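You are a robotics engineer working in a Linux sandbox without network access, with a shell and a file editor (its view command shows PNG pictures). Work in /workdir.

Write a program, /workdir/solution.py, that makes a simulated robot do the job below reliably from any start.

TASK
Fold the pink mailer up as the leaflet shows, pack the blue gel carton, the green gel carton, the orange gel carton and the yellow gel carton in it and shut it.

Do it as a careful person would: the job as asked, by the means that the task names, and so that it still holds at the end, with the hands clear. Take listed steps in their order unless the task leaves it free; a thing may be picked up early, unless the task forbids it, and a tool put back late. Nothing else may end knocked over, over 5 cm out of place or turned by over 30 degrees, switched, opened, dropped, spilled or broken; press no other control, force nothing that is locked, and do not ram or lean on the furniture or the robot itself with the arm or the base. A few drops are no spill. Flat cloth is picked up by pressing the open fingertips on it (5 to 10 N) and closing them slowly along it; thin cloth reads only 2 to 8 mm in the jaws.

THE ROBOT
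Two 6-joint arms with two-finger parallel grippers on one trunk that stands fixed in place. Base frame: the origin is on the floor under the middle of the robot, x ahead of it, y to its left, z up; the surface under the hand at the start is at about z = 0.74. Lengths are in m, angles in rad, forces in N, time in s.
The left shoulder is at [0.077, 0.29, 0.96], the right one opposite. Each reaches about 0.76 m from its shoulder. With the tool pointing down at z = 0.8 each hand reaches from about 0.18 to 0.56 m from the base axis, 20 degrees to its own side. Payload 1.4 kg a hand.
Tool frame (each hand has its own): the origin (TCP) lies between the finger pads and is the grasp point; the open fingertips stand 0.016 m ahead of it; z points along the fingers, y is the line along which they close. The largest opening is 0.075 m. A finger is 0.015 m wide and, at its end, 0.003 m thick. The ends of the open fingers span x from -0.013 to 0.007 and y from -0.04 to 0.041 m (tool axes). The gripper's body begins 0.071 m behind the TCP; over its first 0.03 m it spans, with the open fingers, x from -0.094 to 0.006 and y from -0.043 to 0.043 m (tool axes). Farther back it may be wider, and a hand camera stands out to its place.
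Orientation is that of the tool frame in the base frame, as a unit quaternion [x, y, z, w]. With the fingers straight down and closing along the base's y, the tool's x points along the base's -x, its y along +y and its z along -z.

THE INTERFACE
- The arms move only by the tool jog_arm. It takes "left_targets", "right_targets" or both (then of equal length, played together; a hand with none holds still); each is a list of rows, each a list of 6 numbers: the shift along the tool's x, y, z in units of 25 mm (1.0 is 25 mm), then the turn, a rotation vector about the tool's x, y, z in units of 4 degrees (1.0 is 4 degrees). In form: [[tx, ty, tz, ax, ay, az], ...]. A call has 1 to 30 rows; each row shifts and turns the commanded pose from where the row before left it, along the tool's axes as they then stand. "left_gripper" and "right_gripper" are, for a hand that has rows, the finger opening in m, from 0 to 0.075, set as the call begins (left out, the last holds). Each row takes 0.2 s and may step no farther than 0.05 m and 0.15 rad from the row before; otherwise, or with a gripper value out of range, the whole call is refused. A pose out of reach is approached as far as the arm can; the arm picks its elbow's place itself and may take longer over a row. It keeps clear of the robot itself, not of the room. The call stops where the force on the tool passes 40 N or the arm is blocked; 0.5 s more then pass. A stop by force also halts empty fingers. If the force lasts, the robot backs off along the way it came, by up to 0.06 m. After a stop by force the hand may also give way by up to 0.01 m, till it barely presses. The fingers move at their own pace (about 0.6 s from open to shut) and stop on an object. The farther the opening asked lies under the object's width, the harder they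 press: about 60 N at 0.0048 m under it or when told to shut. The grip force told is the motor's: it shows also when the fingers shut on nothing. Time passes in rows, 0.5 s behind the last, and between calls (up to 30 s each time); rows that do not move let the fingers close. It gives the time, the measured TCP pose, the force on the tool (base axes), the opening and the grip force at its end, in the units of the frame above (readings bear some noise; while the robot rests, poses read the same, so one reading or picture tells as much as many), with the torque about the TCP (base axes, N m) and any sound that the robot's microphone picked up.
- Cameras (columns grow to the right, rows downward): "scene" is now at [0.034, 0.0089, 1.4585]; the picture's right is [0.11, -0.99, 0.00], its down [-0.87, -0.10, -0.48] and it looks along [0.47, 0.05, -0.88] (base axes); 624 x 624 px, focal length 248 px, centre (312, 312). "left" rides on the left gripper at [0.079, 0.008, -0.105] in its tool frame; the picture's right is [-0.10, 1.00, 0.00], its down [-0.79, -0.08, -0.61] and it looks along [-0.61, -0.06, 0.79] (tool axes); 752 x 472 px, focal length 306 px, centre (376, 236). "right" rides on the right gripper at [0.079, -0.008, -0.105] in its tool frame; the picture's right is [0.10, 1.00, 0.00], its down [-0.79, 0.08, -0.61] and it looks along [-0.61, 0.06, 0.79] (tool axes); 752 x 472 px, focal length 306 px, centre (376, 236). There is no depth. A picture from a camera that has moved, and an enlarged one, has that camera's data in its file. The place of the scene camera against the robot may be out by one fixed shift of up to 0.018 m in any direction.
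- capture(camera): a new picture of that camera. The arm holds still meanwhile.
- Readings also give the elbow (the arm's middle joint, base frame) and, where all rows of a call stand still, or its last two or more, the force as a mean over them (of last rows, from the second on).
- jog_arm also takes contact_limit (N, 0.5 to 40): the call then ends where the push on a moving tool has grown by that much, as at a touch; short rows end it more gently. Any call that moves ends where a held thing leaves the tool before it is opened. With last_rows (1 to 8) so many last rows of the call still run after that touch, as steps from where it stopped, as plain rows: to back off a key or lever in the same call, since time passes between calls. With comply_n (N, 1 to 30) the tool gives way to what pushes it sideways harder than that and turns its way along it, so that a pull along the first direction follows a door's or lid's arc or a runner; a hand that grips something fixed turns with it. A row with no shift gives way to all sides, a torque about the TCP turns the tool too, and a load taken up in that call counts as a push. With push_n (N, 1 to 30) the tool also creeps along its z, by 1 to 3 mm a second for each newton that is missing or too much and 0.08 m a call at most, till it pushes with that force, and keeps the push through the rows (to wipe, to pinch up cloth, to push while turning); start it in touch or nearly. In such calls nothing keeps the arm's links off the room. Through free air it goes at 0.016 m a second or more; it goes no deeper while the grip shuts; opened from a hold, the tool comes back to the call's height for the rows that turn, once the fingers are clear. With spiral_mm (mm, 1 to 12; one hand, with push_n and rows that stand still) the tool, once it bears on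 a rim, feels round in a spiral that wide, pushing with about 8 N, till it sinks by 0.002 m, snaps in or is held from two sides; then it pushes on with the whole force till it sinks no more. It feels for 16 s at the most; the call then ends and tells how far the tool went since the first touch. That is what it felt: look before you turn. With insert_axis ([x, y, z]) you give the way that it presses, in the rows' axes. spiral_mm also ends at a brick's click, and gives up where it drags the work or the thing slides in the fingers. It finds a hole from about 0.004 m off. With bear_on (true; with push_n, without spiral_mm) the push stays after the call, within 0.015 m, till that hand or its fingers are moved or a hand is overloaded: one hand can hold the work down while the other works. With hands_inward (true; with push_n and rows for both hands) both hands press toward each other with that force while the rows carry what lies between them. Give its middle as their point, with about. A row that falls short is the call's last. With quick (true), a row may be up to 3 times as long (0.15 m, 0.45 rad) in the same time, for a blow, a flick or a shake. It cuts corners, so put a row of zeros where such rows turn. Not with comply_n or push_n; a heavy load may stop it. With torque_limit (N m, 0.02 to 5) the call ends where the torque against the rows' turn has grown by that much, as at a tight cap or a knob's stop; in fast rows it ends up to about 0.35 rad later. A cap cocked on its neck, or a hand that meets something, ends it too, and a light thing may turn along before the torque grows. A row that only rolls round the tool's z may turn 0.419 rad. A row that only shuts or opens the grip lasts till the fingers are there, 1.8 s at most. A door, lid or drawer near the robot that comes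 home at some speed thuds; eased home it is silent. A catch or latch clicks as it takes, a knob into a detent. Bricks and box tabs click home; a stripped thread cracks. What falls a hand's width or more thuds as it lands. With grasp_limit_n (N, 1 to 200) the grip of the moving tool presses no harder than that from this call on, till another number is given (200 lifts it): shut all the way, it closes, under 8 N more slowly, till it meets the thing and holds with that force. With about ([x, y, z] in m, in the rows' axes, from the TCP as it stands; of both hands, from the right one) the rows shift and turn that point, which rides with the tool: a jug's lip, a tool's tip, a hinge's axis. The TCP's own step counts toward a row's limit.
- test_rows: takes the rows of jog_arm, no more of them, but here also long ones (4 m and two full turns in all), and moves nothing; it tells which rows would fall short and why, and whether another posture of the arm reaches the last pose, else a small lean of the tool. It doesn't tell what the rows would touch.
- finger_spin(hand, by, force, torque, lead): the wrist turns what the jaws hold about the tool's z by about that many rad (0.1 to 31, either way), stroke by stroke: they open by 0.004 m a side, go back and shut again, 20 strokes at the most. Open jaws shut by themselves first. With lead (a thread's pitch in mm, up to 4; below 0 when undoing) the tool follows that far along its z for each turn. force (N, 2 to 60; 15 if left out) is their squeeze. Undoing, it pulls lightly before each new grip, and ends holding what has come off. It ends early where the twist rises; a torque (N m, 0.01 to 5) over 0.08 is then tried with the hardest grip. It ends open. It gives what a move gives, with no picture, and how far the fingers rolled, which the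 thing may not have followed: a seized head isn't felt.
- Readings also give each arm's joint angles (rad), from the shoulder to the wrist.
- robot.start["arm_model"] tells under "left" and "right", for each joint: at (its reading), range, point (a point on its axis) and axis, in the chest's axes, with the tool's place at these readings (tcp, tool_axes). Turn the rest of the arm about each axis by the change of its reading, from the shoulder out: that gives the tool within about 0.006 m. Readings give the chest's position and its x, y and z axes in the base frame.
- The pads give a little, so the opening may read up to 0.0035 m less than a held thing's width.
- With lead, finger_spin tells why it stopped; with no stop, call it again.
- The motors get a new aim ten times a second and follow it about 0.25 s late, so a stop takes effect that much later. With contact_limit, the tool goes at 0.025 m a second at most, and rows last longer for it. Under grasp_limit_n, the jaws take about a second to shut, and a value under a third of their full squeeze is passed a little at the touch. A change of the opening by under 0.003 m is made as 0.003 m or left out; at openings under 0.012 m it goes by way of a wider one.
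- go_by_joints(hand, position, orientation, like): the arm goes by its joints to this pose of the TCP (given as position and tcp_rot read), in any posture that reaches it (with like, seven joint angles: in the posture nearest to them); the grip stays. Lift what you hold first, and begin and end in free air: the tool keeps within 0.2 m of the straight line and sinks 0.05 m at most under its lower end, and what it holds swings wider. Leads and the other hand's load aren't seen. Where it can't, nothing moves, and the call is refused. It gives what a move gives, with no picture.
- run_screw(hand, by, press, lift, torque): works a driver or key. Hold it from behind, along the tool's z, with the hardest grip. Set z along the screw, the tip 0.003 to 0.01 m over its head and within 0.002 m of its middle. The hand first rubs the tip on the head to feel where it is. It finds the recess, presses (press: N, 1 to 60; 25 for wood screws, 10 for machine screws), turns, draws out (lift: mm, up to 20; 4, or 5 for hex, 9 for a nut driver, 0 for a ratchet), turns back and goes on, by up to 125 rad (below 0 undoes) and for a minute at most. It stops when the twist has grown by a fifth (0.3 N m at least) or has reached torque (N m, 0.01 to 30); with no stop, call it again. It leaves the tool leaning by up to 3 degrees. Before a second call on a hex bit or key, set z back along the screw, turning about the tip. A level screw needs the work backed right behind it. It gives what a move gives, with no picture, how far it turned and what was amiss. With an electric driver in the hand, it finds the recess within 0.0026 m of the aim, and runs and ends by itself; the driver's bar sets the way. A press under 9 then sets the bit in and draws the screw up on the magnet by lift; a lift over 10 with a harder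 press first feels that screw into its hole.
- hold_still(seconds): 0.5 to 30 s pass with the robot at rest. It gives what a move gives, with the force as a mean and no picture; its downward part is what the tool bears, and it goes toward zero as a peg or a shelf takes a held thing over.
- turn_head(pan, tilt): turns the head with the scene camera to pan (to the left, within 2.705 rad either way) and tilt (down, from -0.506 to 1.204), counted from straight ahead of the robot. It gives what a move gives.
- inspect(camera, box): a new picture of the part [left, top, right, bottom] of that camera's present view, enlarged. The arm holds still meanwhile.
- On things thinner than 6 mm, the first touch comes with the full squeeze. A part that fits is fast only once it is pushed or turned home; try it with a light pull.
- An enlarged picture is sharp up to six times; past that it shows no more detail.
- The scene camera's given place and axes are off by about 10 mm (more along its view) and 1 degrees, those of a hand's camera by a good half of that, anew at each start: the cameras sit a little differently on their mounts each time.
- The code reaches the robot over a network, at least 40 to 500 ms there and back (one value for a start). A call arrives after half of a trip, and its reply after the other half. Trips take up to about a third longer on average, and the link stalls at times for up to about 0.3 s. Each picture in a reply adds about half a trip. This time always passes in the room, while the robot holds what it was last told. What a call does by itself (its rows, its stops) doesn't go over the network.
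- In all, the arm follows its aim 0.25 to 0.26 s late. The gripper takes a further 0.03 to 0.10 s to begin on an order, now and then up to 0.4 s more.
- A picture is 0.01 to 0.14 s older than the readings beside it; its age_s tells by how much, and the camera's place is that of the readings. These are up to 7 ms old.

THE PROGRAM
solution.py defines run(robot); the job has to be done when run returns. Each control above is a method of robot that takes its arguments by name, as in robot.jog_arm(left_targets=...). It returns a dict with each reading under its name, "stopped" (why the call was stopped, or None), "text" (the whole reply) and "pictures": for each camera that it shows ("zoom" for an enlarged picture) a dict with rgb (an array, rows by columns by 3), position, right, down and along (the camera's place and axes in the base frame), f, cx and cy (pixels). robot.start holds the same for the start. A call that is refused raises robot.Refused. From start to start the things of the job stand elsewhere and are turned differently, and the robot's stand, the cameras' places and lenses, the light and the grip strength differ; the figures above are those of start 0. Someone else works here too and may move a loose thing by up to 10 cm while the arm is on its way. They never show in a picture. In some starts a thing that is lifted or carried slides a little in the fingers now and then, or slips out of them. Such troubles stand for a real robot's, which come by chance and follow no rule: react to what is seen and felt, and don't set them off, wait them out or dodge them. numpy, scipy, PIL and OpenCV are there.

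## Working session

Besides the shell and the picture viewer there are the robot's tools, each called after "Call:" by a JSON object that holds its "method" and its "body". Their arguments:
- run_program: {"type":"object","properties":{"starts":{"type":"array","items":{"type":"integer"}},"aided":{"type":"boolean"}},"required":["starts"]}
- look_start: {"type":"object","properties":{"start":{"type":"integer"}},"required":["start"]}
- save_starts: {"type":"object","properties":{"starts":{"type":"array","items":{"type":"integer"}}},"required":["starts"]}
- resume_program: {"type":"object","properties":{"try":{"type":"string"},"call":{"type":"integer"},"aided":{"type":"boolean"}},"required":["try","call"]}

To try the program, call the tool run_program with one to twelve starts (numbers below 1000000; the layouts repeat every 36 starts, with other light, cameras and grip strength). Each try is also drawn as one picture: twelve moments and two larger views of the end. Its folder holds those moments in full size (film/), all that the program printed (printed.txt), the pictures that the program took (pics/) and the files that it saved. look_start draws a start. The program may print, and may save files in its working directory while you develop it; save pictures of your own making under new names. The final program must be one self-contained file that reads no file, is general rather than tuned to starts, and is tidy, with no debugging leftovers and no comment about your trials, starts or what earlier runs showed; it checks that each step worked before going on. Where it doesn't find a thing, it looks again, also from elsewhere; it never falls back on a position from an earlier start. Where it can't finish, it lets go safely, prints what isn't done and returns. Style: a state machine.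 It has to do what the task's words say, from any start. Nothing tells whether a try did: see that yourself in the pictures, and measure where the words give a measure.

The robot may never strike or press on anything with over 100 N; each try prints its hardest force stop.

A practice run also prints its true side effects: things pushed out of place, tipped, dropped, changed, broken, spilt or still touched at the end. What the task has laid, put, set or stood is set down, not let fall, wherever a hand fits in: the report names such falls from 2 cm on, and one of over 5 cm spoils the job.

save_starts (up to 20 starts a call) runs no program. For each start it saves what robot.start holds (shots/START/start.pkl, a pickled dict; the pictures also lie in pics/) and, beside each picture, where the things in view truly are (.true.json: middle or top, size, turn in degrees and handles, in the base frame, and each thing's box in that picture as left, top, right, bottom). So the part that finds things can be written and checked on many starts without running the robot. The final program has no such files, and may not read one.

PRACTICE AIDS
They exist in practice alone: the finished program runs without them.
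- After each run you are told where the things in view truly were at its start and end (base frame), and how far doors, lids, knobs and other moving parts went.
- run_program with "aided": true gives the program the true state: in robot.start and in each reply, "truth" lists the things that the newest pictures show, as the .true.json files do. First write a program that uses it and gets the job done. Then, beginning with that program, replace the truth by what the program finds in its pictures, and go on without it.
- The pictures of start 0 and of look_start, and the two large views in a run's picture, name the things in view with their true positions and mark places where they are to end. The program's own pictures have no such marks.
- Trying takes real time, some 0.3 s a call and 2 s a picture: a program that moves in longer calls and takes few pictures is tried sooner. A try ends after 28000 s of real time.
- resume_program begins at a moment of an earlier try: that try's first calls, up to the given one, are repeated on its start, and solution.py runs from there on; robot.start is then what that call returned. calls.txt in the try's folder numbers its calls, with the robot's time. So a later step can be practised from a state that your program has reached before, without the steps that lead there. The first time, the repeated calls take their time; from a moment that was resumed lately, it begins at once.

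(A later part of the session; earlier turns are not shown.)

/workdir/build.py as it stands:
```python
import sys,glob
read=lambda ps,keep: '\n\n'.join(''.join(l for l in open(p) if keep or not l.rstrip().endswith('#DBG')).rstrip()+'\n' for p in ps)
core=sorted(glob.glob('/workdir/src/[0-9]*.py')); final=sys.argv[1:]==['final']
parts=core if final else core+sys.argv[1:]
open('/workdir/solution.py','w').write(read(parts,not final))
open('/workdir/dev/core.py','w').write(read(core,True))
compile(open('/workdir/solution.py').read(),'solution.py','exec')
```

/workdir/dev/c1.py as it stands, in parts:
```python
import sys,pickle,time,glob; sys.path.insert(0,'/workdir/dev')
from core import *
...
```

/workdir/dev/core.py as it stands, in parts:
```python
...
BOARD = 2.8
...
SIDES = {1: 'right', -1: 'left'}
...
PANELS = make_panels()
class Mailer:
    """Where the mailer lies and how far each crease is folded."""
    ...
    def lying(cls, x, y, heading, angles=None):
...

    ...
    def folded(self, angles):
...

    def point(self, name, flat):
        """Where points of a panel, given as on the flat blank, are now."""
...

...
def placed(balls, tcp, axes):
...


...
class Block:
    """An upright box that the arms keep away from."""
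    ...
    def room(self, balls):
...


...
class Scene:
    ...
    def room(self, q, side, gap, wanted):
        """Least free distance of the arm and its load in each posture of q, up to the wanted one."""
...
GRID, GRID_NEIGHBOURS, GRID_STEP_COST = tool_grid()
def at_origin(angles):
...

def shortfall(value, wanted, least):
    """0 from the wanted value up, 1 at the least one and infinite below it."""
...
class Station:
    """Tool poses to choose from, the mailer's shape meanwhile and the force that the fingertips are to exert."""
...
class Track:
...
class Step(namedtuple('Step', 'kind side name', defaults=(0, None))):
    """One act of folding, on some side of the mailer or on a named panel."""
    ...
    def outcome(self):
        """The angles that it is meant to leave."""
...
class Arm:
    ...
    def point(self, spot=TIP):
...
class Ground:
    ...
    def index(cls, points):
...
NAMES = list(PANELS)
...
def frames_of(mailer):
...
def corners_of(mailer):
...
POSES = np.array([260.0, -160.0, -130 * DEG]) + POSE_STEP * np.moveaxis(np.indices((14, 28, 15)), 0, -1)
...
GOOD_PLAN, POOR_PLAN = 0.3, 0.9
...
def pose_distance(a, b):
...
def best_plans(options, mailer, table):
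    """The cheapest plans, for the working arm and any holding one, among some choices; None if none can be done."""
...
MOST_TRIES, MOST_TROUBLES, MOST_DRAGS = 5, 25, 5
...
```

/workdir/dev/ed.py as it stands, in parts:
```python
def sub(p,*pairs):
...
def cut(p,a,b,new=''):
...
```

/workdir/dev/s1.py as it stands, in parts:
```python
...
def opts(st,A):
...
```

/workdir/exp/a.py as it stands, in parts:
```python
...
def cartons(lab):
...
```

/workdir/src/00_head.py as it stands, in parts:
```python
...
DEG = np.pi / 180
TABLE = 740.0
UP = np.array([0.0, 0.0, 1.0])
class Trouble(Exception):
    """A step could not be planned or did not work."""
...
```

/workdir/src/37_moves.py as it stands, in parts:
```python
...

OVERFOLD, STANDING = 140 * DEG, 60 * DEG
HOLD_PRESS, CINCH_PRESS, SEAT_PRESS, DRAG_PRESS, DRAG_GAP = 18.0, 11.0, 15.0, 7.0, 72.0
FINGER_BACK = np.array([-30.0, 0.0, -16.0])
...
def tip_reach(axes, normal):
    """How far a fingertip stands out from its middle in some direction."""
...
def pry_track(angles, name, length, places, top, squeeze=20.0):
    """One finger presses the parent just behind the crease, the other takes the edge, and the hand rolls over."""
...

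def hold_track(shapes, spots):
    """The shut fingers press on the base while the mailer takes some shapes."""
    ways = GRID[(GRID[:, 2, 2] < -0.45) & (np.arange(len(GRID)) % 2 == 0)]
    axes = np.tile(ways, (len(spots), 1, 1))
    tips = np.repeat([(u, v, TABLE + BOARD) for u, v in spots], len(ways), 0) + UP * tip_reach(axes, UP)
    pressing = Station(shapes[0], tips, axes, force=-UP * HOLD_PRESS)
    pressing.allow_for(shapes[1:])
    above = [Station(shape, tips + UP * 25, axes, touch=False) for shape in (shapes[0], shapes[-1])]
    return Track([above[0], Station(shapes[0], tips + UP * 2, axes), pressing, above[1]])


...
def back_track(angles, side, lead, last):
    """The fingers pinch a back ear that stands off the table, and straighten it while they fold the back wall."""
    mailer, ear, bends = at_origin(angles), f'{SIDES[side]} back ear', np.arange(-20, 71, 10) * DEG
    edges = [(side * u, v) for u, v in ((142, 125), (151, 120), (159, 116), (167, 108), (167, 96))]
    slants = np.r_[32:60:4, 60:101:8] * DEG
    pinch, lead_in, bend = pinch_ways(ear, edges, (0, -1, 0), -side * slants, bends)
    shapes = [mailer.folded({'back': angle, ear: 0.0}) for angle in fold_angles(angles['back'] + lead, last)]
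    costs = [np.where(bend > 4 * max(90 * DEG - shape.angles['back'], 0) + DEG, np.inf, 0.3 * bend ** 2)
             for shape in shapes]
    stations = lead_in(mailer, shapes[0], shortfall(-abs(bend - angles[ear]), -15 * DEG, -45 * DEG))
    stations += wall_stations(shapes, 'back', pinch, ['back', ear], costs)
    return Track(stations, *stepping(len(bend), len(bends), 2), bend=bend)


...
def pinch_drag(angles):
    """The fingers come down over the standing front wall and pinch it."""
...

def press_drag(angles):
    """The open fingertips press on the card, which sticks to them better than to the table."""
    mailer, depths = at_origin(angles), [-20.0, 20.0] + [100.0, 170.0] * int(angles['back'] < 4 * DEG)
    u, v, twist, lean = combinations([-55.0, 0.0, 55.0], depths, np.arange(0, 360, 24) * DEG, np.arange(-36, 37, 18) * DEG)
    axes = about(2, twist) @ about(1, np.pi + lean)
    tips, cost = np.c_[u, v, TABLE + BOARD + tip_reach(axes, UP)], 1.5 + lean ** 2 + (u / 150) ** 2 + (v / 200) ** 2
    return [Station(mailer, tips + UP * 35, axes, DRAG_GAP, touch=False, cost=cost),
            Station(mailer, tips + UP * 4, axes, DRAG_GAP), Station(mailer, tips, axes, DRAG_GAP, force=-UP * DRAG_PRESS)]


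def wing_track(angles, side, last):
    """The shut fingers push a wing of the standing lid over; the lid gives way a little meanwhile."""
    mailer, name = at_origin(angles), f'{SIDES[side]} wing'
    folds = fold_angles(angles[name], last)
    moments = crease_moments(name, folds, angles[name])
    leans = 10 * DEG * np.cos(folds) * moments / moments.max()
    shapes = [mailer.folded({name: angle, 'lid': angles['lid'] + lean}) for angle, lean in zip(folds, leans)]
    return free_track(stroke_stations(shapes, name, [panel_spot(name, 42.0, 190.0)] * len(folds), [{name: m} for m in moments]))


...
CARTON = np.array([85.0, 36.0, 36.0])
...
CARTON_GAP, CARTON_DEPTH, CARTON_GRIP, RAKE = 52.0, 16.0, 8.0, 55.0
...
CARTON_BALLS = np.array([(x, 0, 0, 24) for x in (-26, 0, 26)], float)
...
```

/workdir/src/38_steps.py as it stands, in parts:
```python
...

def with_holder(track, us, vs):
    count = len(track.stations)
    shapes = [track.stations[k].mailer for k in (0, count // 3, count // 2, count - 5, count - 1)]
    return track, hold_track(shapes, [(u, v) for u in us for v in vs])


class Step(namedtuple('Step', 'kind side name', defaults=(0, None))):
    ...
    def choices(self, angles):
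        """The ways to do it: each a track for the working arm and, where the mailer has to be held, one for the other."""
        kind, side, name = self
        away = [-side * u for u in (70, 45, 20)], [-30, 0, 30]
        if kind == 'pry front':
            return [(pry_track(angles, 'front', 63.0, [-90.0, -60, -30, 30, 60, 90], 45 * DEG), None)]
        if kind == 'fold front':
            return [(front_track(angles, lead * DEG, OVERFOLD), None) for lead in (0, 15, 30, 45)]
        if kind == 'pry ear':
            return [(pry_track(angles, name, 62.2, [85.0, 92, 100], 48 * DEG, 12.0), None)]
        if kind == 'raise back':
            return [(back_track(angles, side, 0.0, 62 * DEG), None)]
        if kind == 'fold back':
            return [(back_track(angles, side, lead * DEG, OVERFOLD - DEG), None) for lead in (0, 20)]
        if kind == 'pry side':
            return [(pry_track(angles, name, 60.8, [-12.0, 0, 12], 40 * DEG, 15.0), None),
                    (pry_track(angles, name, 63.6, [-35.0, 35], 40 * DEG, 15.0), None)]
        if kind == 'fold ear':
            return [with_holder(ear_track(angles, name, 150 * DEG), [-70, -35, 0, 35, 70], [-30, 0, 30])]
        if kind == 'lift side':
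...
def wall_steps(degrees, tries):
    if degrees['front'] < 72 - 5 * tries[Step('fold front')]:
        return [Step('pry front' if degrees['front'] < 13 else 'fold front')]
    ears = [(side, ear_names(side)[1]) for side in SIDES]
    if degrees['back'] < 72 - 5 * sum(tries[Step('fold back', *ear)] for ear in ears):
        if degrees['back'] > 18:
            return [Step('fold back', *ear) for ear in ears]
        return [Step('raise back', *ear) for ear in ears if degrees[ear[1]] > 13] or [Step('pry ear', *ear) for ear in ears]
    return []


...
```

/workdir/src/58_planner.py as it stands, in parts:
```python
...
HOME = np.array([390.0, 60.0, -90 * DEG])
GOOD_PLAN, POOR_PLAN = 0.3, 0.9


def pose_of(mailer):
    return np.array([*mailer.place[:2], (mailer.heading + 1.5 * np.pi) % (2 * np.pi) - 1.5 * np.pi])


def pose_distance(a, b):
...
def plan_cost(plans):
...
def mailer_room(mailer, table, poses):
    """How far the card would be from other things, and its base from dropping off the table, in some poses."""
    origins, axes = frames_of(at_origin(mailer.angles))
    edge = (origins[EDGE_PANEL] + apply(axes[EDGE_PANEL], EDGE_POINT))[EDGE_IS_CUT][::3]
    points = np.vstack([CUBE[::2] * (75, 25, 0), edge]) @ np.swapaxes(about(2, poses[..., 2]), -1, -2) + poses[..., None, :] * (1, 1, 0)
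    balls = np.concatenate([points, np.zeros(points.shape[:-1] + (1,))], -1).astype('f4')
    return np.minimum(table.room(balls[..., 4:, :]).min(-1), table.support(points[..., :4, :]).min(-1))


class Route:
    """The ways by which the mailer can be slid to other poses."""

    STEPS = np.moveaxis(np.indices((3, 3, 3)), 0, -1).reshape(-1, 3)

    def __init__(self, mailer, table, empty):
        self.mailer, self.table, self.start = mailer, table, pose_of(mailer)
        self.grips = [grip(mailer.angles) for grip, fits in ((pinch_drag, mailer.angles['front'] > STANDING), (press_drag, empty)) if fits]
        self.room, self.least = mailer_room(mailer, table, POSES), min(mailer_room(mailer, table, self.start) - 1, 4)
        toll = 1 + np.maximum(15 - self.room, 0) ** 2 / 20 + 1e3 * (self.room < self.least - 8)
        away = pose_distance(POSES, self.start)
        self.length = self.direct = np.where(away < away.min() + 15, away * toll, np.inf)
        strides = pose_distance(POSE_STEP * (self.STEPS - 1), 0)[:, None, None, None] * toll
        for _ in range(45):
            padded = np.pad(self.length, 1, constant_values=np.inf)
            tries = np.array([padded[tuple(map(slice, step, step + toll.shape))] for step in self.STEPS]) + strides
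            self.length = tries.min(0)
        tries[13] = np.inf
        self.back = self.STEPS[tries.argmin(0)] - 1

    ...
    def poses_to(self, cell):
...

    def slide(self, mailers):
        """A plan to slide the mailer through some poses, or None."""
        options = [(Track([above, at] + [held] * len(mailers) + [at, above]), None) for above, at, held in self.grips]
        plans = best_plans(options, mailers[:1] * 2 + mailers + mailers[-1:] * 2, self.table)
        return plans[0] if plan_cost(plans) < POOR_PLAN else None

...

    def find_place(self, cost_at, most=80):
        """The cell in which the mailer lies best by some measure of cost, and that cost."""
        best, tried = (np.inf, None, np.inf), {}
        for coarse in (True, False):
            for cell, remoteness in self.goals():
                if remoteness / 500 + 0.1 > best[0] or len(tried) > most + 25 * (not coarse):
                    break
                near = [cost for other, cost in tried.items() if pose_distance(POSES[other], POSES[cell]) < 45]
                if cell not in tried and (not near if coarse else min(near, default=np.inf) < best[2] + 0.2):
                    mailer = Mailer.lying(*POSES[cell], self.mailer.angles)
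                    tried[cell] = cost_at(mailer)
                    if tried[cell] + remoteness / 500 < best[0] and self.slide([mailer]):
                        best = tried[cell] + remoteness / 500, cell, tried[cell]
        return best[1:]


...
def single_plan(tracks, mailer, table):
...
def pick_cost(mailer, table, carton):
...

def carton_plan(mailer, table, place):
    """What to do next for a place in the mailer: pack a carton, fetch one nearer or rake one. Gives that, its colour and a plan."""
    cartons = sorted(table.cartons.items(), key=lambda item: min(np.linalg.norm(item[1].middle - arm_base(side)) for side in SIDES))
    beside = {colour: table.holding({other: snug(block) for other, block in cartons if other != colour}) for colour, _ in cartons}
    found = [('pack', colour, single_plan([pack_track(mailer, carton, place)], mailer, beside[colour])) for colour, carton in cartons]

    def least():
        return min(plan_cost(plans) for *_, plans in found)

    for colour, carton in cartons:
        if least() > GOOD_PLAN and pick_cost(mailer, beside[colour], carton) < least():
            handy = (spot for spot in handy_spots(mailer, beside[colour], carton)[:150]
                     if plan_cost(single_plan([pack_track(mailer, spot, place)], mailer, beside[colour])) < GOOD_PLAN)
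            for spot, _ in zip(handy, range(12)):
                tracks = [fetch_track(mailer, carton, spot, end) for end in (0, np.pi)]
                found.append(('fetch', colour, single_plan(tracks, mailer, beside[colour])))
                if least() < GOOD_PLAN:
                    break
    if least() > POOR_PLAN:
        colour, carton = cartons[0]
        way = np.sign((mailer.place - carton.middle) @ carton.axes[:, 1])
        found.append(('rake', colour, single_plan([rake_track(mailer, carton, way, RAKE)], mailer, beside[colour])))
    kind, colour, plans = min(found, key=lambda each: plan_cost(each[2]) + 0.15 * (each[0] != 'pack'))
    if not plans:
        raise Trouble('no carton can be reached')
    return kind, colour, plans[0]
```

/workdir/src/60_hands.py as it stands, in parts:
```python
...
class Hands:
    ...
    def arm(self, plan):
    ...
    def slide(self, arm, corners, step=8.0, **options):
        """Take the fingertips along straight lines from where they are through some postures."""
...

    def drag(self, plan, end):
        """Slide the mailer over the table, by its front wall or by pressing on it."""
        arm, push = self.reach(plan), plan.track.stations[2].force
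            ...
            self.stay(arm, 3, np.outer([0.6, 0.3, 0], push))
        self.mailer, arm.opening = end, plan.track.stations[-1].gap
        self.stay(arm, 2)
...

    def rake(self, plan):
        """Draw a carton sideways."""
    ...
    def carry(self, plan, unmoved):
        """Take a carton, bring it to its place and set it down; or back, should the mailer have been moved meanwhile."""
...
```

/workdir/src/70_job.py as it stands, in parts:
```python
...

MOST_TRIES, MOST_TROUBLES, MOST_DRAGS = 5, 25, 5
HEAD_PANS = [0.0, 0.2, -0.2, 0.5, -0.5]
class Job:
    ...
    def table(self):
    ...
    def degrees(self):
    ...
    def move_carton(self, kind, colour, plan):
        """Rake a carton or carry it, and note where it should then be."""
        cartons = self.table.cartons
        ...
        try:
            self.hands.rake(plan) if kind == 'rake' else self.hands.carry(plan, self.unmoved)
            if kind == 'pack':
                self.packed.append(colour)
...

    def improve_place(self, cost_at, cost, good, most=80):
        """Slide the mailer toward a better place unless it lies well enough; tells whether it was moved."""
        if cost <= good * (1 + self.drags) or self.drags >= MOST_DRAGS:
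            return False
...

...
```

```bash
cd /workdir && python3 - <<'E'
from PIL import Image
ims=[Image.open('runs/075_start0/pics/%s.png'%n) for n in('1121_right','1122_zoom','1132_zoom','1145_zoom','1147_zoom','1180_zoom')]
W=Image.new('RGB',(1500,1000))
for i,m in enumerate(ims): W.paste(m.resize((500,int(500*m.height/m.width))),(500*(i%3),500*(i//3)))
W.save('pics/a.png')
E
grep -n "^def carton_stations" -B22 -A75 src/37_moves.py
```

```text
429-                stations.append(Station(early, place, axes, gap + 8, held=['tuck'], force=share * on_tuck * early.way('tuck', UP)))
430-        stations.append(Station(shape, tips, axes, gap, held=['lid', 'tuck'], cost=0.1 * lean ** 2,
431-                                force=on_lid * shape.way('lid', UP) + on_tuck * shape.way('tuck', UP)))
432-    return Track(stations + [Station(shape, tips + UP * 45, axes, gap, touch=False)], *stepping(len(lean), 15))
433-
434-
435-def shut_track(angles):
436-    """The fingertips press the lid down."""
437-    mailer, shut = at_origin(angles), np.pi - angles['back']
438-    lids = np.r_[np.linspace(angles['lid'], shut + 2 * DEG, 5), shut + np.array([1, 0, -3]) * DEG]
439-    shapes = [mailer.folded({'lid': angle, 'tuck': 95 * DEG}) for angle in lids]
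440-    moments = [{'lid': 115.0 * push} for push in (1, 4, 5, 6, 10, 6, 2, 0)]
441-    return free_track(stroke_stations(shapes, 'lid', [panel_spot('lid', 115.0, 0.0)] * len(shapes), moments, 7.0))
442-
443-
444-CARTON = np.array([85.0, 36.0, 36.0])
445-CARTON_PLACES = [(68.0, 12 * DEG), (-68.0, -12 * DEG), (23.0, 0.0), (-23.0, 0.0)]
446-CARTON_GAP, CARTON_DEPTH, CARTON_GRIP, RAKE = 52.0, 16.0, 8.0, 55.0
447-FETCH_GRIPS = [-24.0, -12.0, 0.0, 12.0], np.arange(-24, 25, 8) * DEG
448-CARTON_BALLS = np.array([(x, 0, 0, 24) for x in (-26, 0, 26)], float)
449-
450-
451:def carton_stations(mailer, carton, shifts, twists):
452-    """Ways to take a carton by its sides, with the tool leaning along it and twisted round it.
453-
454-    Gives the stations that lift it, and the fingertips and the tool in the frame of the carton as it is then held.
455-    """
456-    end, sign, lean, shift, twist = combinations([0, np.pi], [1, -1], np.arange(0, 57, 7) * DEG, shifts, twists)
457-    grip = jaw_axes(np.array([0.0, 1.0, 0.0]), -UP, sign, -lean)
458-    spot = np.outer(shift, (1, 0, 0)) + np.outer(CARTON[2] / 2 - CARTON_DEPTH - 6 * abs(np.sin(twist)), UP)
459-    lying = mailer.axes.T @ carton.axes @ about(2, end) @ about(0, twist)
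460-    tips, axes = (carton.middle - mailer.place * (1, 1, 0)) @ mailer.axes + apply(lying, spot), lying @ grip
461-    cost = 4 * twist ** 2 + ((shift - 12 * np.sin(lean)) / 40) ** 2 + 0.2 * lean ** 2
462-    shape, gap = at_origin(mailer.angles), CARTON_GAP + 20 * np.sin(max(twists))
463-    return [Station(shape, tips - 25 * axes[:, :, 2] + UP * 30, axes, gap, touch=False, cost=cost), Station(shape, tips, axes, gap),
464-            Station(shape, tips + UP * 48, axes, CARTON[1], touch=False)], spot, grip, lying
465-
466-
467-def pack_track(mailer, carton, place):
468-    """The fingers take a carton and set it down in the mailer with its length from front to back."""
469-    stations, spot, grip, _ = carton_stations(mailer, carton, [-12.0, 0.0, 12.0, 24.0], np.array([-10, -5, 0, 5, 10]) * DEG)
470-    shape, (across, tilt) = stations[0].mailer, CARTON_PLACES[place]
471-    packed = about(1, -tilt) @ about(2, np.pi / 2)
472-    middle = np.array([across, -3.0, TABLE + BOARD + CARTON[2] / 2 * (np.cos(tilt) + abs(np.sin(tilt)))])
473-    tips, axes = middle + spot @ packed.T, packed @ grip
474-    stations += [Station(shape, tips + offset, axes, gap) for offset, gap in (
475-        ((-np.sin(tilt) * 40, -8, 78), CARTON[1]), ((-np.sin(tilt) * 20, -3, 42), CARTON[1]), ((0, 0, 0), CARTON[1] + 5),
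476-        (UP * 45 - 35 * axes[:, :, 2], CARTON[1] + 5))]
477-    return Track(stations, spot=spot, grip=grip)
478-
479-
480-def fetch_track(mailer, carton, goal, end):
481-    """The fingers take a carton as best they can, and set it down at a handier place on the table."""
482-    stations, spot, grip, lying = carton_stations(mailer, carton, *FETCH_GRIPS)
483-    lying = about(2, goal.heading + end - carton.heading) @ lying
484-    middle = (goal.middle - mailer.place * (1, 1, 0)) @ mailer.axes
485-    tips, axes = middle + apply(lying, spot) + UP * 18 * abs(lying[:, 2, 1:2]), lying @ grip
486-    stations += [Station(stations[0].mailer, tips + offset, axes, gap) for offset, gap in (
487-        (UP * 45, CARTON[1]), (UP * 20, CARTON[1]), (0, stations[0].gap), (UP * 30 - 25 * axes[:, :, 2], stations[0].gap))]
488-    return Track(stations, spot=spot, grip=grip, goal=goal)
489-
490-
491-def rake_track(mailer, carton, way, distance):
492-    """The slanted fingers reach over a carton and draw it sideways."""
493-    back = way * carton.axes[:, 1] @ mailer.axes
494-    along, shape = np.cross(UP, back), at_origin(mailer.angles)
495-    sign, slope, swing = combinations([1, -1], np.arange(32, 61, 7) * DEG, np.arange(-40, 41, 10) * DEG)
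496-    pointing = -np.outer(np.cos(slope), back) - np.outer(np.sin(slope), UP) + np.outer(np.tan(swing), along)
497-    axes = tool_axes(pointing, np.outer(sign, along))
498-    edge = (carton.middle - mailer.place * (1, 1, 0)) @ mailer.axes + (UP - back) * CARTON[2] / 2
499-    tips = edge + 17 * axes[:, :, 2] - np.outer(6 / np.sin(slope), back)
500-    offsets = [UP * 45 + 10 * back, UP * 10 - 5 * back, -4 * back, distance * back, (distance - 8) * back + UP * 45]
501-    return Track([Station(shape, tips + offset, axes, cost=swing ** 2 + (slope - 60 * DEG) ** 2) for offset in offsets],
502-                 goal=Block(carton.middle + way * distance * carton.axes[:, 1], CARTON, carton.heading))
```

View /workdir/pics/a.png

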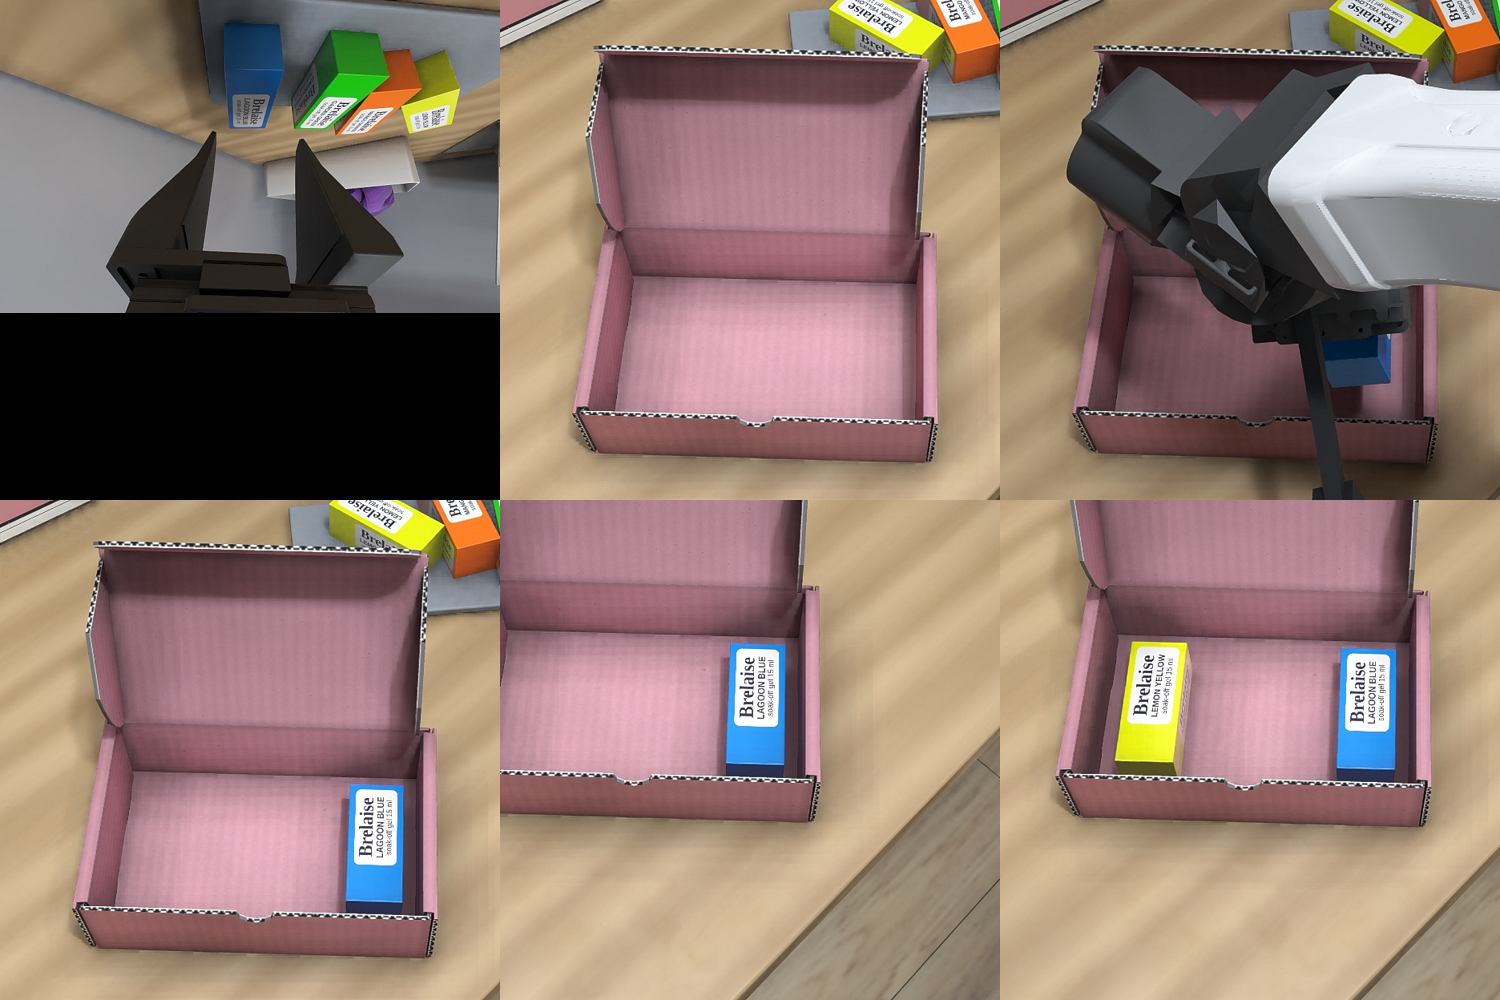

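```bash
cd /workdir
cat src/30_world.py | sed -n 1,120p | grep -n -E "^(class|def|    def) " ; cat src/54_find_things.py | sed -n 95,165p; cat dev/g2.py dev/s1.py dev/s3.py
```

```text
7:def finger_balls():
29:def hand_balls(gap, finger=ROUGH_FINGER):
35:def placed(balls, tcp, axes):
40:def link_balls(joints):
48:def arm_balls(q, side, gap):
53:def card_room(mailer, balls, wanted, names=PANELS):
66:def hand_room(mailer, tcp, axes, gap, wanted, touch=False, held=()):
84:def ball_room(balls, others, wanted):
99:class Block:
102:    def __init__(self, middle, size, heading=0.0):
106:    def room(self, balls):
117:def trunk_room(balls):
    def holding(self, cartons):
        """The same table with other cartons on it."""
        table = copy.copy(self)
        table.cartons = cartons
        return table

    def survey(self, view, wood, mailer):
        red, blue, light, clear = view.from_above(view.red, view.blue, view.light, view.open)
        card = grown(Ground.fill(view.on_level(corners_of(mailer))), 3)
        known = card | grown(Ground.fill([view.on_level(box_corners(block)) for block in self.blocks]), 3)
        alike = (abs(red - wood[0]) < 0.15) & (abs(blue - wood[1]) < 0.12)
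        glaring = (light > 5.35) & (blue < wood[1] + 0.3)
        even = np.hypot(*np.gradient(cv2.GaussianBlur(light, (0, 0), 0.7))) < 0.036
        bare = grown(grown((alike | glaring) & even & (clear > 0.99) | card, -2), 2)
        parts = cv2.connectedComponents(bare.astype('u1'), connectivity=4)[1]
        bare = grown(parts == np.bincount(parts[card]).argmax(), 2)
        top = Ground.fill([Ground.POINTS[bare & ~grown(card, 2)]]) > 0
        self.inside = self.spread(~top) - self.spread(top)
        walls = self.wall_room(top, bare & grown(np.pad(clear[1:-1, 1:-1] > 0.99, 1), -4))
        bare |= grown(grown(alike, -3), 4)
        heights = self.heights(view, ~grown(grown(bare | known | (clear < 0.99), 3), -3), self.inside > 14)
        levels = np.arange(len(self.field))[:, None, None] * self.LAYER
        self.field[:] = walls
        for low, high in zip([0.0] + self.TOPS, self.TOPS):
            self.field = np.minimum(self.field, np.hypot(self.spread(heights > low), np.maximum(levels - high, 0)).astype('f2'))
        self.dbg = bare, top, heights  #DBG

    @staticmethod
    def wall_room(top, bare):
        """The distance of each cell from those edges of the table that face away from the robot; walls may stand there."""
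        rim = top & ~grown(top, -2)
        outline, edges, options = Ground.POINTS[rim], Ground.POINTS[rim & bare], []
        for angle in np.arange(0, 90, 0.5) * DEG:
            normals = about(2, angle + np.arange(4) * np.pi / 2)[:, :, 0]
            offsets = (outline @ normals.T).max(0)
            options.append((np.exp(-((edges @ normals.T - offsets + 4) / 7) ** 2).sum(), normals, offsets))
        room = np.full(Ground.SHAPE, 1e3)
        for normal, offset in zip(*max(options, key=lambda option: option[0])[1:]):
            if min(offset - arm_base(side) @ normal for side in SIDES) > 300:
                room = np.minimum(room, offset - Ground.POINTS @ normal)
        return room

    @staticmethod
    def spread(mask):
        """The distance of each cell from a mask."""
        return np.minimum(Ground.CELL * cv2.distanceTransform((~mask).astype('u1'), cv2.DIST_L2, 5), 1e3)

    @staticmethod
    def heights(view, taken, top):
        """For each taken cell that lies on or behind the table, the height of the ray that ends where the free ones begin.

        No thing is taken to be over 150 high at its very rim.
        """
        foot, drop = view.place * (1, 1, 0), view.place[2] - TABLE
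        heights, behind, going = np.zeros(Ground.SHAPE), top.copy(), taken.copy()
        for share in np.linspace(0.99, 0.55, 45):
            behind |= Ground.at(top, foot + (Ground.POINTS - foot) * share)
            heights[going] = drop * (1 - share)
            going &= Ground.at(taken, foot + (Ground.POINTS - foot) / share)
        return np.minimum(heights, 150 + 1.5 * Table.spread(~taken)) * behind

    def room(self, balls):
        layer = np.clip((balls[..., 2] - TABLE) / self.LAYER, 0, len(self.field) - 1).astype(int)
        room = self.field[(layer, *Ground.index(balls))] - balls[..., 3]
        for block in self.blocks:
            room = np.minimum(room, block.room(balls))
        return room

    def support(self, points):
        """How far some points lie inside the table's edge."""
        return Ground.at(self.inside, points)
from g0 import *
PARK=np.vstack([arm_balls(PARKED*(s,1,1,1,1,1),s,75) for s in(1,-1)])+(0,0,0,10)
def world(n,verbose=False):
    T=things(n); t=T['pink mailer']
    if n in NS: P=pics(n); v=View(P[0],camera_of(P[0]),PARK); z=View(P[1],camera_of(P[1]),PARK); z2=View(P[2],camera_of(P[2]),PARK)
    else: z=z2=v=startview(n)[0]
    m=Mailer.lying(t['centre'][0]*1000,t['centre'][1]*1000,t['yaw']*DEG)
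    _,z,_,c=fit_camera(m,z,(20,DEG),(30,20,12,8,5,3,3) if n in NS else (12,8,5,3,3)); v=v.seen_from(z.place,z.axes); z2=z2.seen_from(z.place,z.axes)
    wood=wood_colour([v],m); out=''; cs=[]
    for col in COLOURS:
        tt=T.get(col+' gel carton')
        if not tt: continue
        cs.append(Block(np.array(tt['centre'])*1000,CARTON,tt['yaw']*DEG))
        for vv in (v,z2) if verbose else ():
            r=find_carton(vv,wood,col,TABLE+8,m)
            out+=' none' if not r else ' (%.0f,%.0f,%.0f°;%.1f)'%(*(r[0].middle-cs[-1].middle)[:2],(r[0].heading/DEG-tt['yaw']+90)%180-90,r[1])
    if verbose: print(n,wood.round(2).tolist(),out)
    S=Table(); S.tray=tray=tray_under(cs); S.cartons=dict(zip(COLOURS,cs)); S.survey(v,wood,m); return v,m,cs,tray,S
if __name__=='__main__':
  ims=[]
  for n in NS:
    v,m,cs,tray,S=world(n); px=v.pixels(Ground.POINTS); bare,top,h=S.dbg
    im=np.dstack([v.at(v.rgb[:,:,k],px) for k in(2,1,0)])
    im[h>0]=im[h>0]*.4+np.c_[0*h[h>0],255-h[h>0]*.8,h[h>0]*.8]*.6
    im[top^grown(top,-1)]=(255,0,0); im[bare^grown(bare,-1)]=(255,255,0); t=Ground.fill([box_corners(tray)])>0; im[t^grown(t,-1)]=(255,0,255)
    ims.append(im[25:265,45:405][::-1,::-1].clip(0,255).astype('u1'))
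  cv2.imwrite('/workdir/pics/a.png',np.vstack([np.hstack(ims[i:i+5]) for i in(0,5)]))
"offline: the whole folding sequence with nominal outcomes"
from g2 import *
CACHE={}
def opts(st,A):
    k=(st,tuple(round(v/DEG) for v in A.values()))
    if k not in CACHE: CACHE[k]=st.choices(A)
    return CACHE[k]
AB={'pry front':'pF','fold front':'fF','pry ear':'pE','raise back':'rB','fold back':'fB','pry side':'pS','fold ear':'E','lift side':'L','curl side':'C','roll first side':'R1','roll side':'R2','fold tuck':'T','fold wing':'W','close':'CL'}
def sim(n,until=None):
    v,m,cs,tray,S=world(n); tries=Counter(); seated=set(); out='%d (%.0f,%.0f,%.0f)'%(n,*m.place[:2],m.heading/DEG+90); t0=time.time(); drags=0
    while True:
        d={k:a/DEG for k,a in m.angles.items()}
        steps=wall_steps(d,tries) or side_steps(d,tries,seated) or lid_steps(d,tries)
        if not steps or steps[0].kind==until: break
        ps=[(st,best_plans(opts(st,m.angles),m,S)) for st in steps]; st,p=min(ps,key=lambda x:plan_cost(x[1]))
        if plan_cost(p)>GOOD_PLAN*len(p or [1]):
            r=Route(m,S,True); t=time.time(); cell,c=r.find_place(lambda mm:plan_cost(best_plans([o for st2 in steps[:2] for o in opts(st2,m.angles)],mm,S))); dt=time.time()-t
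            if c<plan_cost(p)-0.15:
                try: dr=r.drag(cell); drags+=1
                except Trouble: dr=None
                if not dr or drags>12: out+=' NODRAG to %s'%(POSES[cell]/(1,1,DEG)+(0,0,90)); break
                m=dr[1]; out+=' >(%.0f,%.0f,%.0f)%s%.0fs'%(*m.place[:2],m.heading/DEG+90,'LR'[dr[0].side<0],dt); continue
            if not p: out+=' FAIL '+str(st); break
        out+=' %s%s'%(AB[st.kind],' rl'[st.side].strip())+('' if plan_cost(p)<.35*len(p) else '[%.1f]'%plan_cost(p))
        m=m.folded(st.outcome()); tries[st]+=1
        if st.kind=='fold back': m=m.folded({'front':80*DEG,'back':77*DEG,st.name:0.0}); tries[Step('fold front')]=3
        if 'roll' in st.kind: seated.add(st.side)
    print(out,'cpu %.0f'%(time.time()-t0),flush=True); return m,S
if __name__=='__main__':
    for n in eval(sys.argv[1]): sim(n,*sys.argv[2:])
"offline: packing"
from s1 import *
A=dict.fromkeys(PANELS,0.0)
for sd,nm in SIDES.items():
    for e in ear_names(sd)+[nm+' wing']: A[e]=89*DEG
    A.update(Step('roll side',sd).outcome())
A.update(Step('fold tuck').outcome())
def pk(n):
    v,m,cs,tray,S=world(n); m=Mailer.lying(380,100,-90*DEG,A); t0=time.time()
    out='%d'%n; place=0; m=Mailer.lying(380,60,-90*DEG,A)
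    for it in range(12):
        if not S.cartons: break
        c0=packing_cost(m,S,place)
        if c0>.5:
            cell,c=Route(m,S,not place).find_place(lambda mm:packing_cost(mm,S,place),30)
            if c<c0-.15: m=Mailer.lying(*POSES[cell],A); out+=' >(%.0f,%.0f,%.0f)%.1f'%(*m.place[:2],m.heading/DEG+90,c)
        try: kind,col,p=carton_plan(m,S,place)
        except Trouble as e: out+=' FAIL %s'%[b.middle[:2].round().tolist() for b in S.cartons.values()]; break
        out+=' %s%s%s%.1f'%(kind[0],col[0],'LR'[p.side<0],p.cost); c=S.cartons[col]
        if kind=='pack': del S.cartons[col]; place+=1
        elif kind=='fetch': S.cartons[col]=p.track.facts['goal']; out+='(%.0f,%.0f)'%tuple(S.cartons[col].middle[:2])
        else: S.cartons[col]=Block(c.middle+55*c.axes[:,1]*np.sign((m.place-c.middle)@c.axes[:,1]),CARTON,c.heading)
    print(out,'close %.1f'%plan_cost(best_plans(opts(Step('close'),A),m,S)),'cpu %.0f'%(time.time()-t0),flush=True)
if __name__=='__main__':
    for n in eval(sys.argv[1]): pk(n)
```

```bash
cd /workdir && cat dev/ed.py && cat > /tmp/e.py <<'E'
import sys; sys.path.insert(0,'/workdir/dev')
from ed import *
sub('src/37_moves.py',"HOLD_PRESS, CINCH_PRESS, SEAT_PRESS, DRAG_PRESS, DRAG_GAP = 18.0, 11.0, 15.0, 7.0, 72.0","HOLD_PRESS, CINCH_PRESS, SEAT_PRESS, DRAG_PRESS = 18.0, 11.0, 15.0, 8.0\nDOWNWARD = GRID[(GRID[:, 2, 2] < -0.45) & (np.arange(len(GRID)) % 2 == 0)]",
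"""def hold_track(shapes, spots):
    \"\"\"The shut fingers press on the base while the mailer takes some shapes.\"\"\"
    ways = GRID[(GRID[:, 2, 2] < -0.45) & (np.arange(len(GRID)) % 2 == 0)]
    axes = np.tile(ways, (len(spots), 1, 1))
    tips = np.repeat([(u, v, TABLE + BOARD) for u, v in spots], len(ways), 0) + UP * tip_reach(axes, UP)
""","""def hold_track(shapes, spots, hover=25.0):
    \"\"\"The shut fingers press on the base while the mailer takes some shapes.\"\"\"
    axes = np.tile(DOWNWARD, (len(spots), 1, 1))
    tips = np.repeat([(u, v, TABLE + BOARD) for u, v in spots], len(DOWNWARD), 0) + UP * tip_reach(axes, UP)
""","""    above = [Station(shape, tips + UP * 25, axes, touch=False) for shape in (shapes[0], shapes[-1])]
""","""    above = [Station(shape, tips + UP * height, axes, touch=False) for shape, height in ((shapes[0], hover), (shapes[-1], 25))]
""",
"shortfall(-abs(bend - angles[ear]), -15 * DEG, -45 * DEG))","4 * shortfall(-abs(bend - angles[ear]), -12 * DEG, -42 * DEG))")
cut('src/37_moves.py',"def press_drag(angles):","def wing_track(",'''def press_drag(angles, spot):
    """The shut fingertips press on a spot of something, which sticks to them better than to the table."""
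    mailer, tips = at_origin(angles), spot + UP * tip_reach(DOWNWARD, UP)
    return [Station(mailer, tips + UP * 35, DOWNWARD, touch=False, cost=3 * (1 + DOWNWARD[:, 2, 2])),
            Station(mailer, tips + UP * 4, DOWNWARD), Station(mailer, tips, DOWNWARD, force=-UP * DRAG_PRESS)]


''')
sub('src/37_moves.py',"CARTON_GRIP, RAKE = 52.0, 16.0, 8.0, 55.0","CARTON_GRIP, RAKE, PULL = 52.0, 16.0, 8.0, 55.0, 45.0",
"def rake_track(mailer, carton, way, distance):","def rake_track(mailer, carton, way):",
"distance * back, (distance - 8) * back + UP * 45]","RAKE * back, (RAKE - 8) * back + UP * 45]",
"goal=Block(carton.middle + way * distance * carton.axes[:, 1], CARTON, carton.heading))",'''goal=Block(carton.middle + way * RAKE * carton.axes[:, 1], CARTON, carton.heading))


def pull_track(mailer, carton, way):
    """The shut fingertips press on a carton and draw it along its length."""
    shift = way * PULL * carton.axes[:, 0]
    spots = carton.middle + UP * CARTON[2] / 2 + np.outer([0.25, 1.25], shift) - mailer.place * (1, 1, 0)
    first, last = (press_drag(mailer.angles, spot @ mailer.axes) for spot in spots)
    return Track(first + last[::-1], goal=Block(carton.middle + shift, CARTON, carton.heading))''')
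sub('src/38_steps.py',"def with_holder(track, us, vs):","def with_holder(track, us, vs, hover=25.0):","for u in us for v in vs])","for u in us for v in vs], hover)",
"return [(back_track(angles, side, 0.0, 62 * DEG), None)]","return [with_holder(back_track(angles, side, 0.0, 62 * DEG), away[0], [-20, 10], 55.0)]",
"pry_track(angles, name, 62.2,","pry_track({**angles, 'back': 0.0}, name, 62.2,",
"if degrees['back'] > 18:","if degrees['back'] > TIPPING / DEG:")
sub('src/37_moves.py',"OVERFOLD, STANDING = 140 * DEG, 60 * DEG","OVERFOLD, STANDING = 140 * DEG, 60 * DEG\nTIPPING = 24 * DEG  # while the back wall is folded less than this, the lid may outweigh the base and tip it up")
sub('src/58_planner.py',"GOOD_PLAN, POOR_PLAN = 0.3, 0.9\n","""GOOD_PLAN, POOR_PLAN = 0.3, 0.9
TOW_SCALE = np.array([1.0, 1.0, 450.0])
TOW_SPOTS = [('base', 0, 45), ('base', 0, -20), ('front', 0, -98), ('lid', 0, 170), ('tuck', 0, 285)] + [
    (part if part == 'base' else f'{name} {part}', side * u, v) for side, name in SIDES.items() for part, u, v in (
        ('base', 55, 10), ('outer', 140, 0), ('inner', 208, 0), ('front ear', 135, -95), ('back ear', 135, 95), ('wing', 122, 205))]
AREAS = np.array([cv2.contourArea(panel.outline[:, :2].astype('f4')) for panel in PANELS.values()])
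""",
"""    origins, axes = frames_of(at_origin(mailer.angles))
""","""    origins, axes = frames_of(at_origin({**mailer.angles, 'back': mailer.angles['back'] * (mailer.angles['back'] > TIPPING)}))
""",
"class Route:","""def towed(mailer, name, spot, shift):
    \"\"\"The poses that the mailer goes through while a spot of a panel is drawn along a line.

    It trails like a cart, the less so, the wider the panel is that the finger presses on the table.
    \"\"\"
    middles = np.array([mailer.point(each, panel.middle)[:2] @ (1, 1j) for each, panel in PANELS.items()])
    radii, centre = np.array([panel.radius for panel in PANELS.values()]), np.average(middles, weights=AREAS)
    spread = np.average(abs(middles - centre) ** 2 + radii ** 2 / 3, weights=AREAS) + 6 * PANELS[name].radius ** 2
    spot, step, angles = spot[:2] @ (1, 1j), shift @ (1, 1j) / 8, [0.0]
    for _ in range(8):
        lever = (spot - centre) * np.exp(1j * angles[-1])
        angles.append(angles[-1] + (lever.conjugate() * step).imag / (abs(lever) ** 2 + spread))
    places = spot + step * np.arange(9) + (mailer.place[:2] @ (1, 1j) - spot) * np.exp(1j * np.array(angles))
    return np.c_[places.real, places.imag, pose_of(mailer)[2] + angles]


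class Route:""",
"""        self.mailer, self.table, self.start = mailer, table, pose_of(mailer)
        self.grips = [grip(mailer.angles) for grip, fits in ((pinch_drag, mailer.angles['front'] > STANDING), (press_drag, empty)) if fits]
""","""        self.mailer, self.table, self.start, self.empty = mailer, table, pose_of(mailer), empty
        self.pinches = mailer.angles['front'] > STANDING
        self.grip = pinch_drag(mailer.angles) if self.pinches else press_drag(mailer.angles, UP * (TABLE + BOARD))
""","self.slide([mailer]):","self.slide([mailer], self.grip):")
cut('src/58_planner.py',"    def slide(self, mailers):","    def find_place(",'''    def slide(self, mailers, grip):
        """A plan to keep a grip on the mailer through some poses, or None."""
        above, at, held = grip
        track = Track([above, at] + [held] * len(mailers) + [at, above])
        plans = single_plan([track], mailers[:1] * 2 + mailers + mailers[-1:] * 2, self.table)
        return plans[0] if plan_cost(plans) < POOR_PLAN else None

    def tow(self, goal):
        """A plan to draw the mailer by a pressed spot as near to a pose as can be, and where it then lies; or None."""
        mailer, options = self.mailer, []
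        for name, u, v in TOW_SPOTS:
            spot = mailer.point(name, (u, v, BOARD / 2))
            if abs(corners_of(mailer)[NAMES.index(name), :, 2] - TABLE).max() < 4:
                fit = least_squares(lambda shift: (towed(mailer, name, spot, shift)[-1] - goal) * TOW_SCALE, (0, 0), bounds=(-170, 170))
                poses = towed(mailer, name, spot, fit.x)
                if mailer_room(mailer, self.table, poses).min() >= self.least - 2:
                    options.append((np.linalg.norm(fit.fun) + 0.1 * np.linalg.norm(fit.x), spot, fit.x, poses[-1]))
        for left, spot, shift, end in sorted(options, key=lambda option: option[0]):
            if left < 0.75 * np.linalg.norm((goal - self.start) * TOW_SCALE):
                line = [Mailer.lying(*(self.start + (*part, 0)), mailer.angles) for part in np.linspace(0 * shift, shift, 6)]
                plan = self.slide(line, press_drag(mailer.angles, (spot - mailer.place * (1, 1, 0)) @ mailer.axes))
                if plan:
                    return plan, Mailer.lying(*end, mailer.angles)
        return None

    def drag(self, cell):
        """A plan to slide the mailer toward a cell as far as one arm can in one go, and where it then lies."""
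        mailers = self.poses_to(cell)
        counts = np.unique(np.ceil(np.linspace(0, len(mailers), 7)[1:]).astype(int).clip(2))[::-1]
        for count in counts if self.pinches else ():
            plan = self.slide(mailers[:count], self.grip)
            if plan:
                return plan, mailers[count - 1]
        for count in counts if self.empty else ():
            found = self.tow(pose_of(mailers[count - 1]))
            if found:
                return found
        raise Trouble('no way to slide the mailer')

''')
cut('src/58_planner.py',"    if least() > POOR_PLAN:\n        colour, carton = cartons[0]","    kind, colour, plans = min(",'''    if least() > POOR_PLAN:
        found += [min((nudge for colour, carton in cartons for nudge in nudges(mailer, beside[colour], colour, carton)),
                      key=lambda nudge: nudge[0])[1:]]
''')
sub('src/58_planner.py',"def carton_plan(mailer, table, place):",'''def nudges(mailer, table, colour, carton):
    """Ways to draw a carton toward the robot without taking it: what it would then cost to take, the kind, the colour and a plan."""
    for kind, make, axis in (('pull', pull_track, 0), ('rake', rake_track, 1)):
        track = make(mailer, carton, np.sign(((HOME[0], 0, 0) - carton.middle) @ carton.axes[:, axis]))
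        goal = track.facts['goal']
        plans = single_plan([track], mailer, table) if table.room(placed(CARTON_BALLS, goal.middle + UP * 15, goal.axes)).min() > -9 else None
        yield plan_cost(plans) + min(pick_cost(mailer, table, goal), 2.0), kind, colour, plans


def carton_plan(mailer, table, place):''',"pack a carton, fetch one nearer or rake one.","pack a carton, or fetch, pull or rake one nearer.")
sub('src/60_hands.py','''    def drag(self, plan, end):
        """Slide the mailer over the table, by its front wall or by pressing on it."""''','''    def drag(self, plan, end=None):
        """Slide something by pressing on it, or the mailer by its front wall; the end is where the mailer then lies."""''',
"self.mailer, arm.opening = end, plan","self.mailer, arm.opening = end or self.mailer, plan")
sub('src/70_job.py',"""            self.hands.rake(plan) if kind == 'rake' else self.hands.carry(plan, self.unmoved)
""","""            {'rake': self.hands.rake, 'pull': self.hands.drag}.get(kind, lambda plan: self.hands.carry(plan, self.unmoved))(plan)
""","Rake a carton or carry it,","Draw a carton along or carry it,","MOST_DRAGS = 5, 25, 5","MOST_DRAGS = 5, 25, 7","good * (1 + self.drags)","good * (1 + self.drags / 2)")
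E
python3 /tmp/e.py; grep -n "import" src/00_head.py; cat dev/g0.py | head -20
```

```text
def sub(p,*pairs):
    p='/workdir/'+p; s=open(p).read()
    for a,b in zip(pairs[::2],pairs[1::2]):
        assert a in s,(p,a); s=s.replace(a,b)
    open(p,'w').write(s)
def cut(p,a,b,new=''):
    p='/workdir/'+p; s=open(p).read(); i=s.index(a); j=s.index(b,i) if b else len(s); open(p,'w').write(s[:i]+new+s[j:])
5:import contextlib
6:import copy
7:import re
8:from collections import Counter, namedtuple
10:import cv2
11:import numpy as np
12:from scipy.ndimage import gaussian_filter1d, map_coordinates, minimum_filter1d
13:from scipy.optimize import least_squares
14:from scipy.spatial.transform import Rotation
from v1 import *
from io0 import load
import glob
NS=(7,2,9,15,23,10,20,27,14,29)
def pics(n): return [load(f) for f in sorted(glob.glob(f'/workdir/runs/055_start{n}/pics/*.png')) if not '000_' in f]
if __name__=='__main__':
  a=[];b=[]
  for n in NS:
    P=pics(n); print(n,[(p['rgb'].shape,round(p['f'])) for p in P])
    v=View(P[0],camera_of(P[0])); px=v.pixels(Ground.POINTS)
    a.append(np.dstack([v.at(v.rgb[:,:,k],px) for k in(2,1,0)])[25:265,45:405][::-1,::-1].astype('u1'))
    b.append(cv2.resize(P[2]['rgb'][:,:,::-1],(360,360),interpolation=cv2.INTER_AREA))
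  cv2.imwrite('/workdir/pics/a.png',np.vstack([np.hstack(x[i:i+5]) for x in(a,b) for i in(0,5)]))
```

```bash
cd /workdir && export OMP_NUM_THREADS=1 && python3 - <<'E'
import sys; sys.path.insert(0,'/workdir/dev')
from ed import *
sub('dev/s3.py',"""        elif kind=='fetch': S.cartons[col]=p.track.facts['goal']; out+='(%.0f,%.0f)'%tuple(S.cartons[col].middle[:2])
        else: S.cartons[col]=Block(c.middle+55*c.axes[:,1]*np.sign((m.place-c.middle)@c.axes[:,1]),CARTON,c.heading)
""","""        else: S.cartons[col]=p.track.facts['goal']; out+='(%.0f,%.0f)'%tuple(S.cartons[col].middle[:2])
""","' %s%s%s%.1f'%(kind[0],","' %s%s%s%.1f'%(kind[:2],")
sub('dev/s1.py',"""    while True:
        d={""","""    flat,raised=m.angles,{**m.angles,**Step('pry front').outcome()}; pry,fold=opts(Step('pry front'),flat),opts(Step('fold front'),raised)
    def cost_at(mailer):
        cost=plan_cost(best_plans(pry,mailer,S))
        return cost if cost>POOR_PLAN else max(cost,plan_cost(best_plans(fold,mailer.folded(raised),S)))
    for k in range(MOST_DRAGS):
        c0=cost_at(m)+(pose_distance(pose_of(m),HOME)>220 and not k)
        if c0<=GOOD_PLAN*(1+k/2): break
        r=Route(m,S,True); cell,c=r.find_place(cost_at)
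        if not c<c0-.15: break
        try: dr=r.drag(cell)
        except Trouble: out+=' NOTOW to %s'%(POSES[cell]/(1,1,DEG)+(0,0,90)); break
        m=dr[1]; out+=' ~(%.0f,%.0f,%.0f)'%(*m.place[:2],m.heading/DEG+90)
    while True:
        d={""","'LR'[dr[0].side<0],dt)","'','')",")%s%.0fs'%",")%s%s'%")
E
echo "RESUME=None; STOP_AT='fold_sides'; DETAIL=False" > exp/x.py && python3 build.py exp/lab.py exp/x.py; cd dev; time timeout 400 python3 s1.py "[2,15]" "pry side"
```

```text
2 (293,-92,4) ~(255,38,-13) ~(355,-20,-18) ~(358,1,-20) pF[0.4] fF pEl >(320,0,-10) rBl fBr cpu 52
15 (351,223,16) ~(268,307,35) ~(321,240,50) pF fF pEr >(303,257,-1) rBr fBr cpu 39
real	1m33.583s
user	1m33.240s
sys	0m0.244s
```

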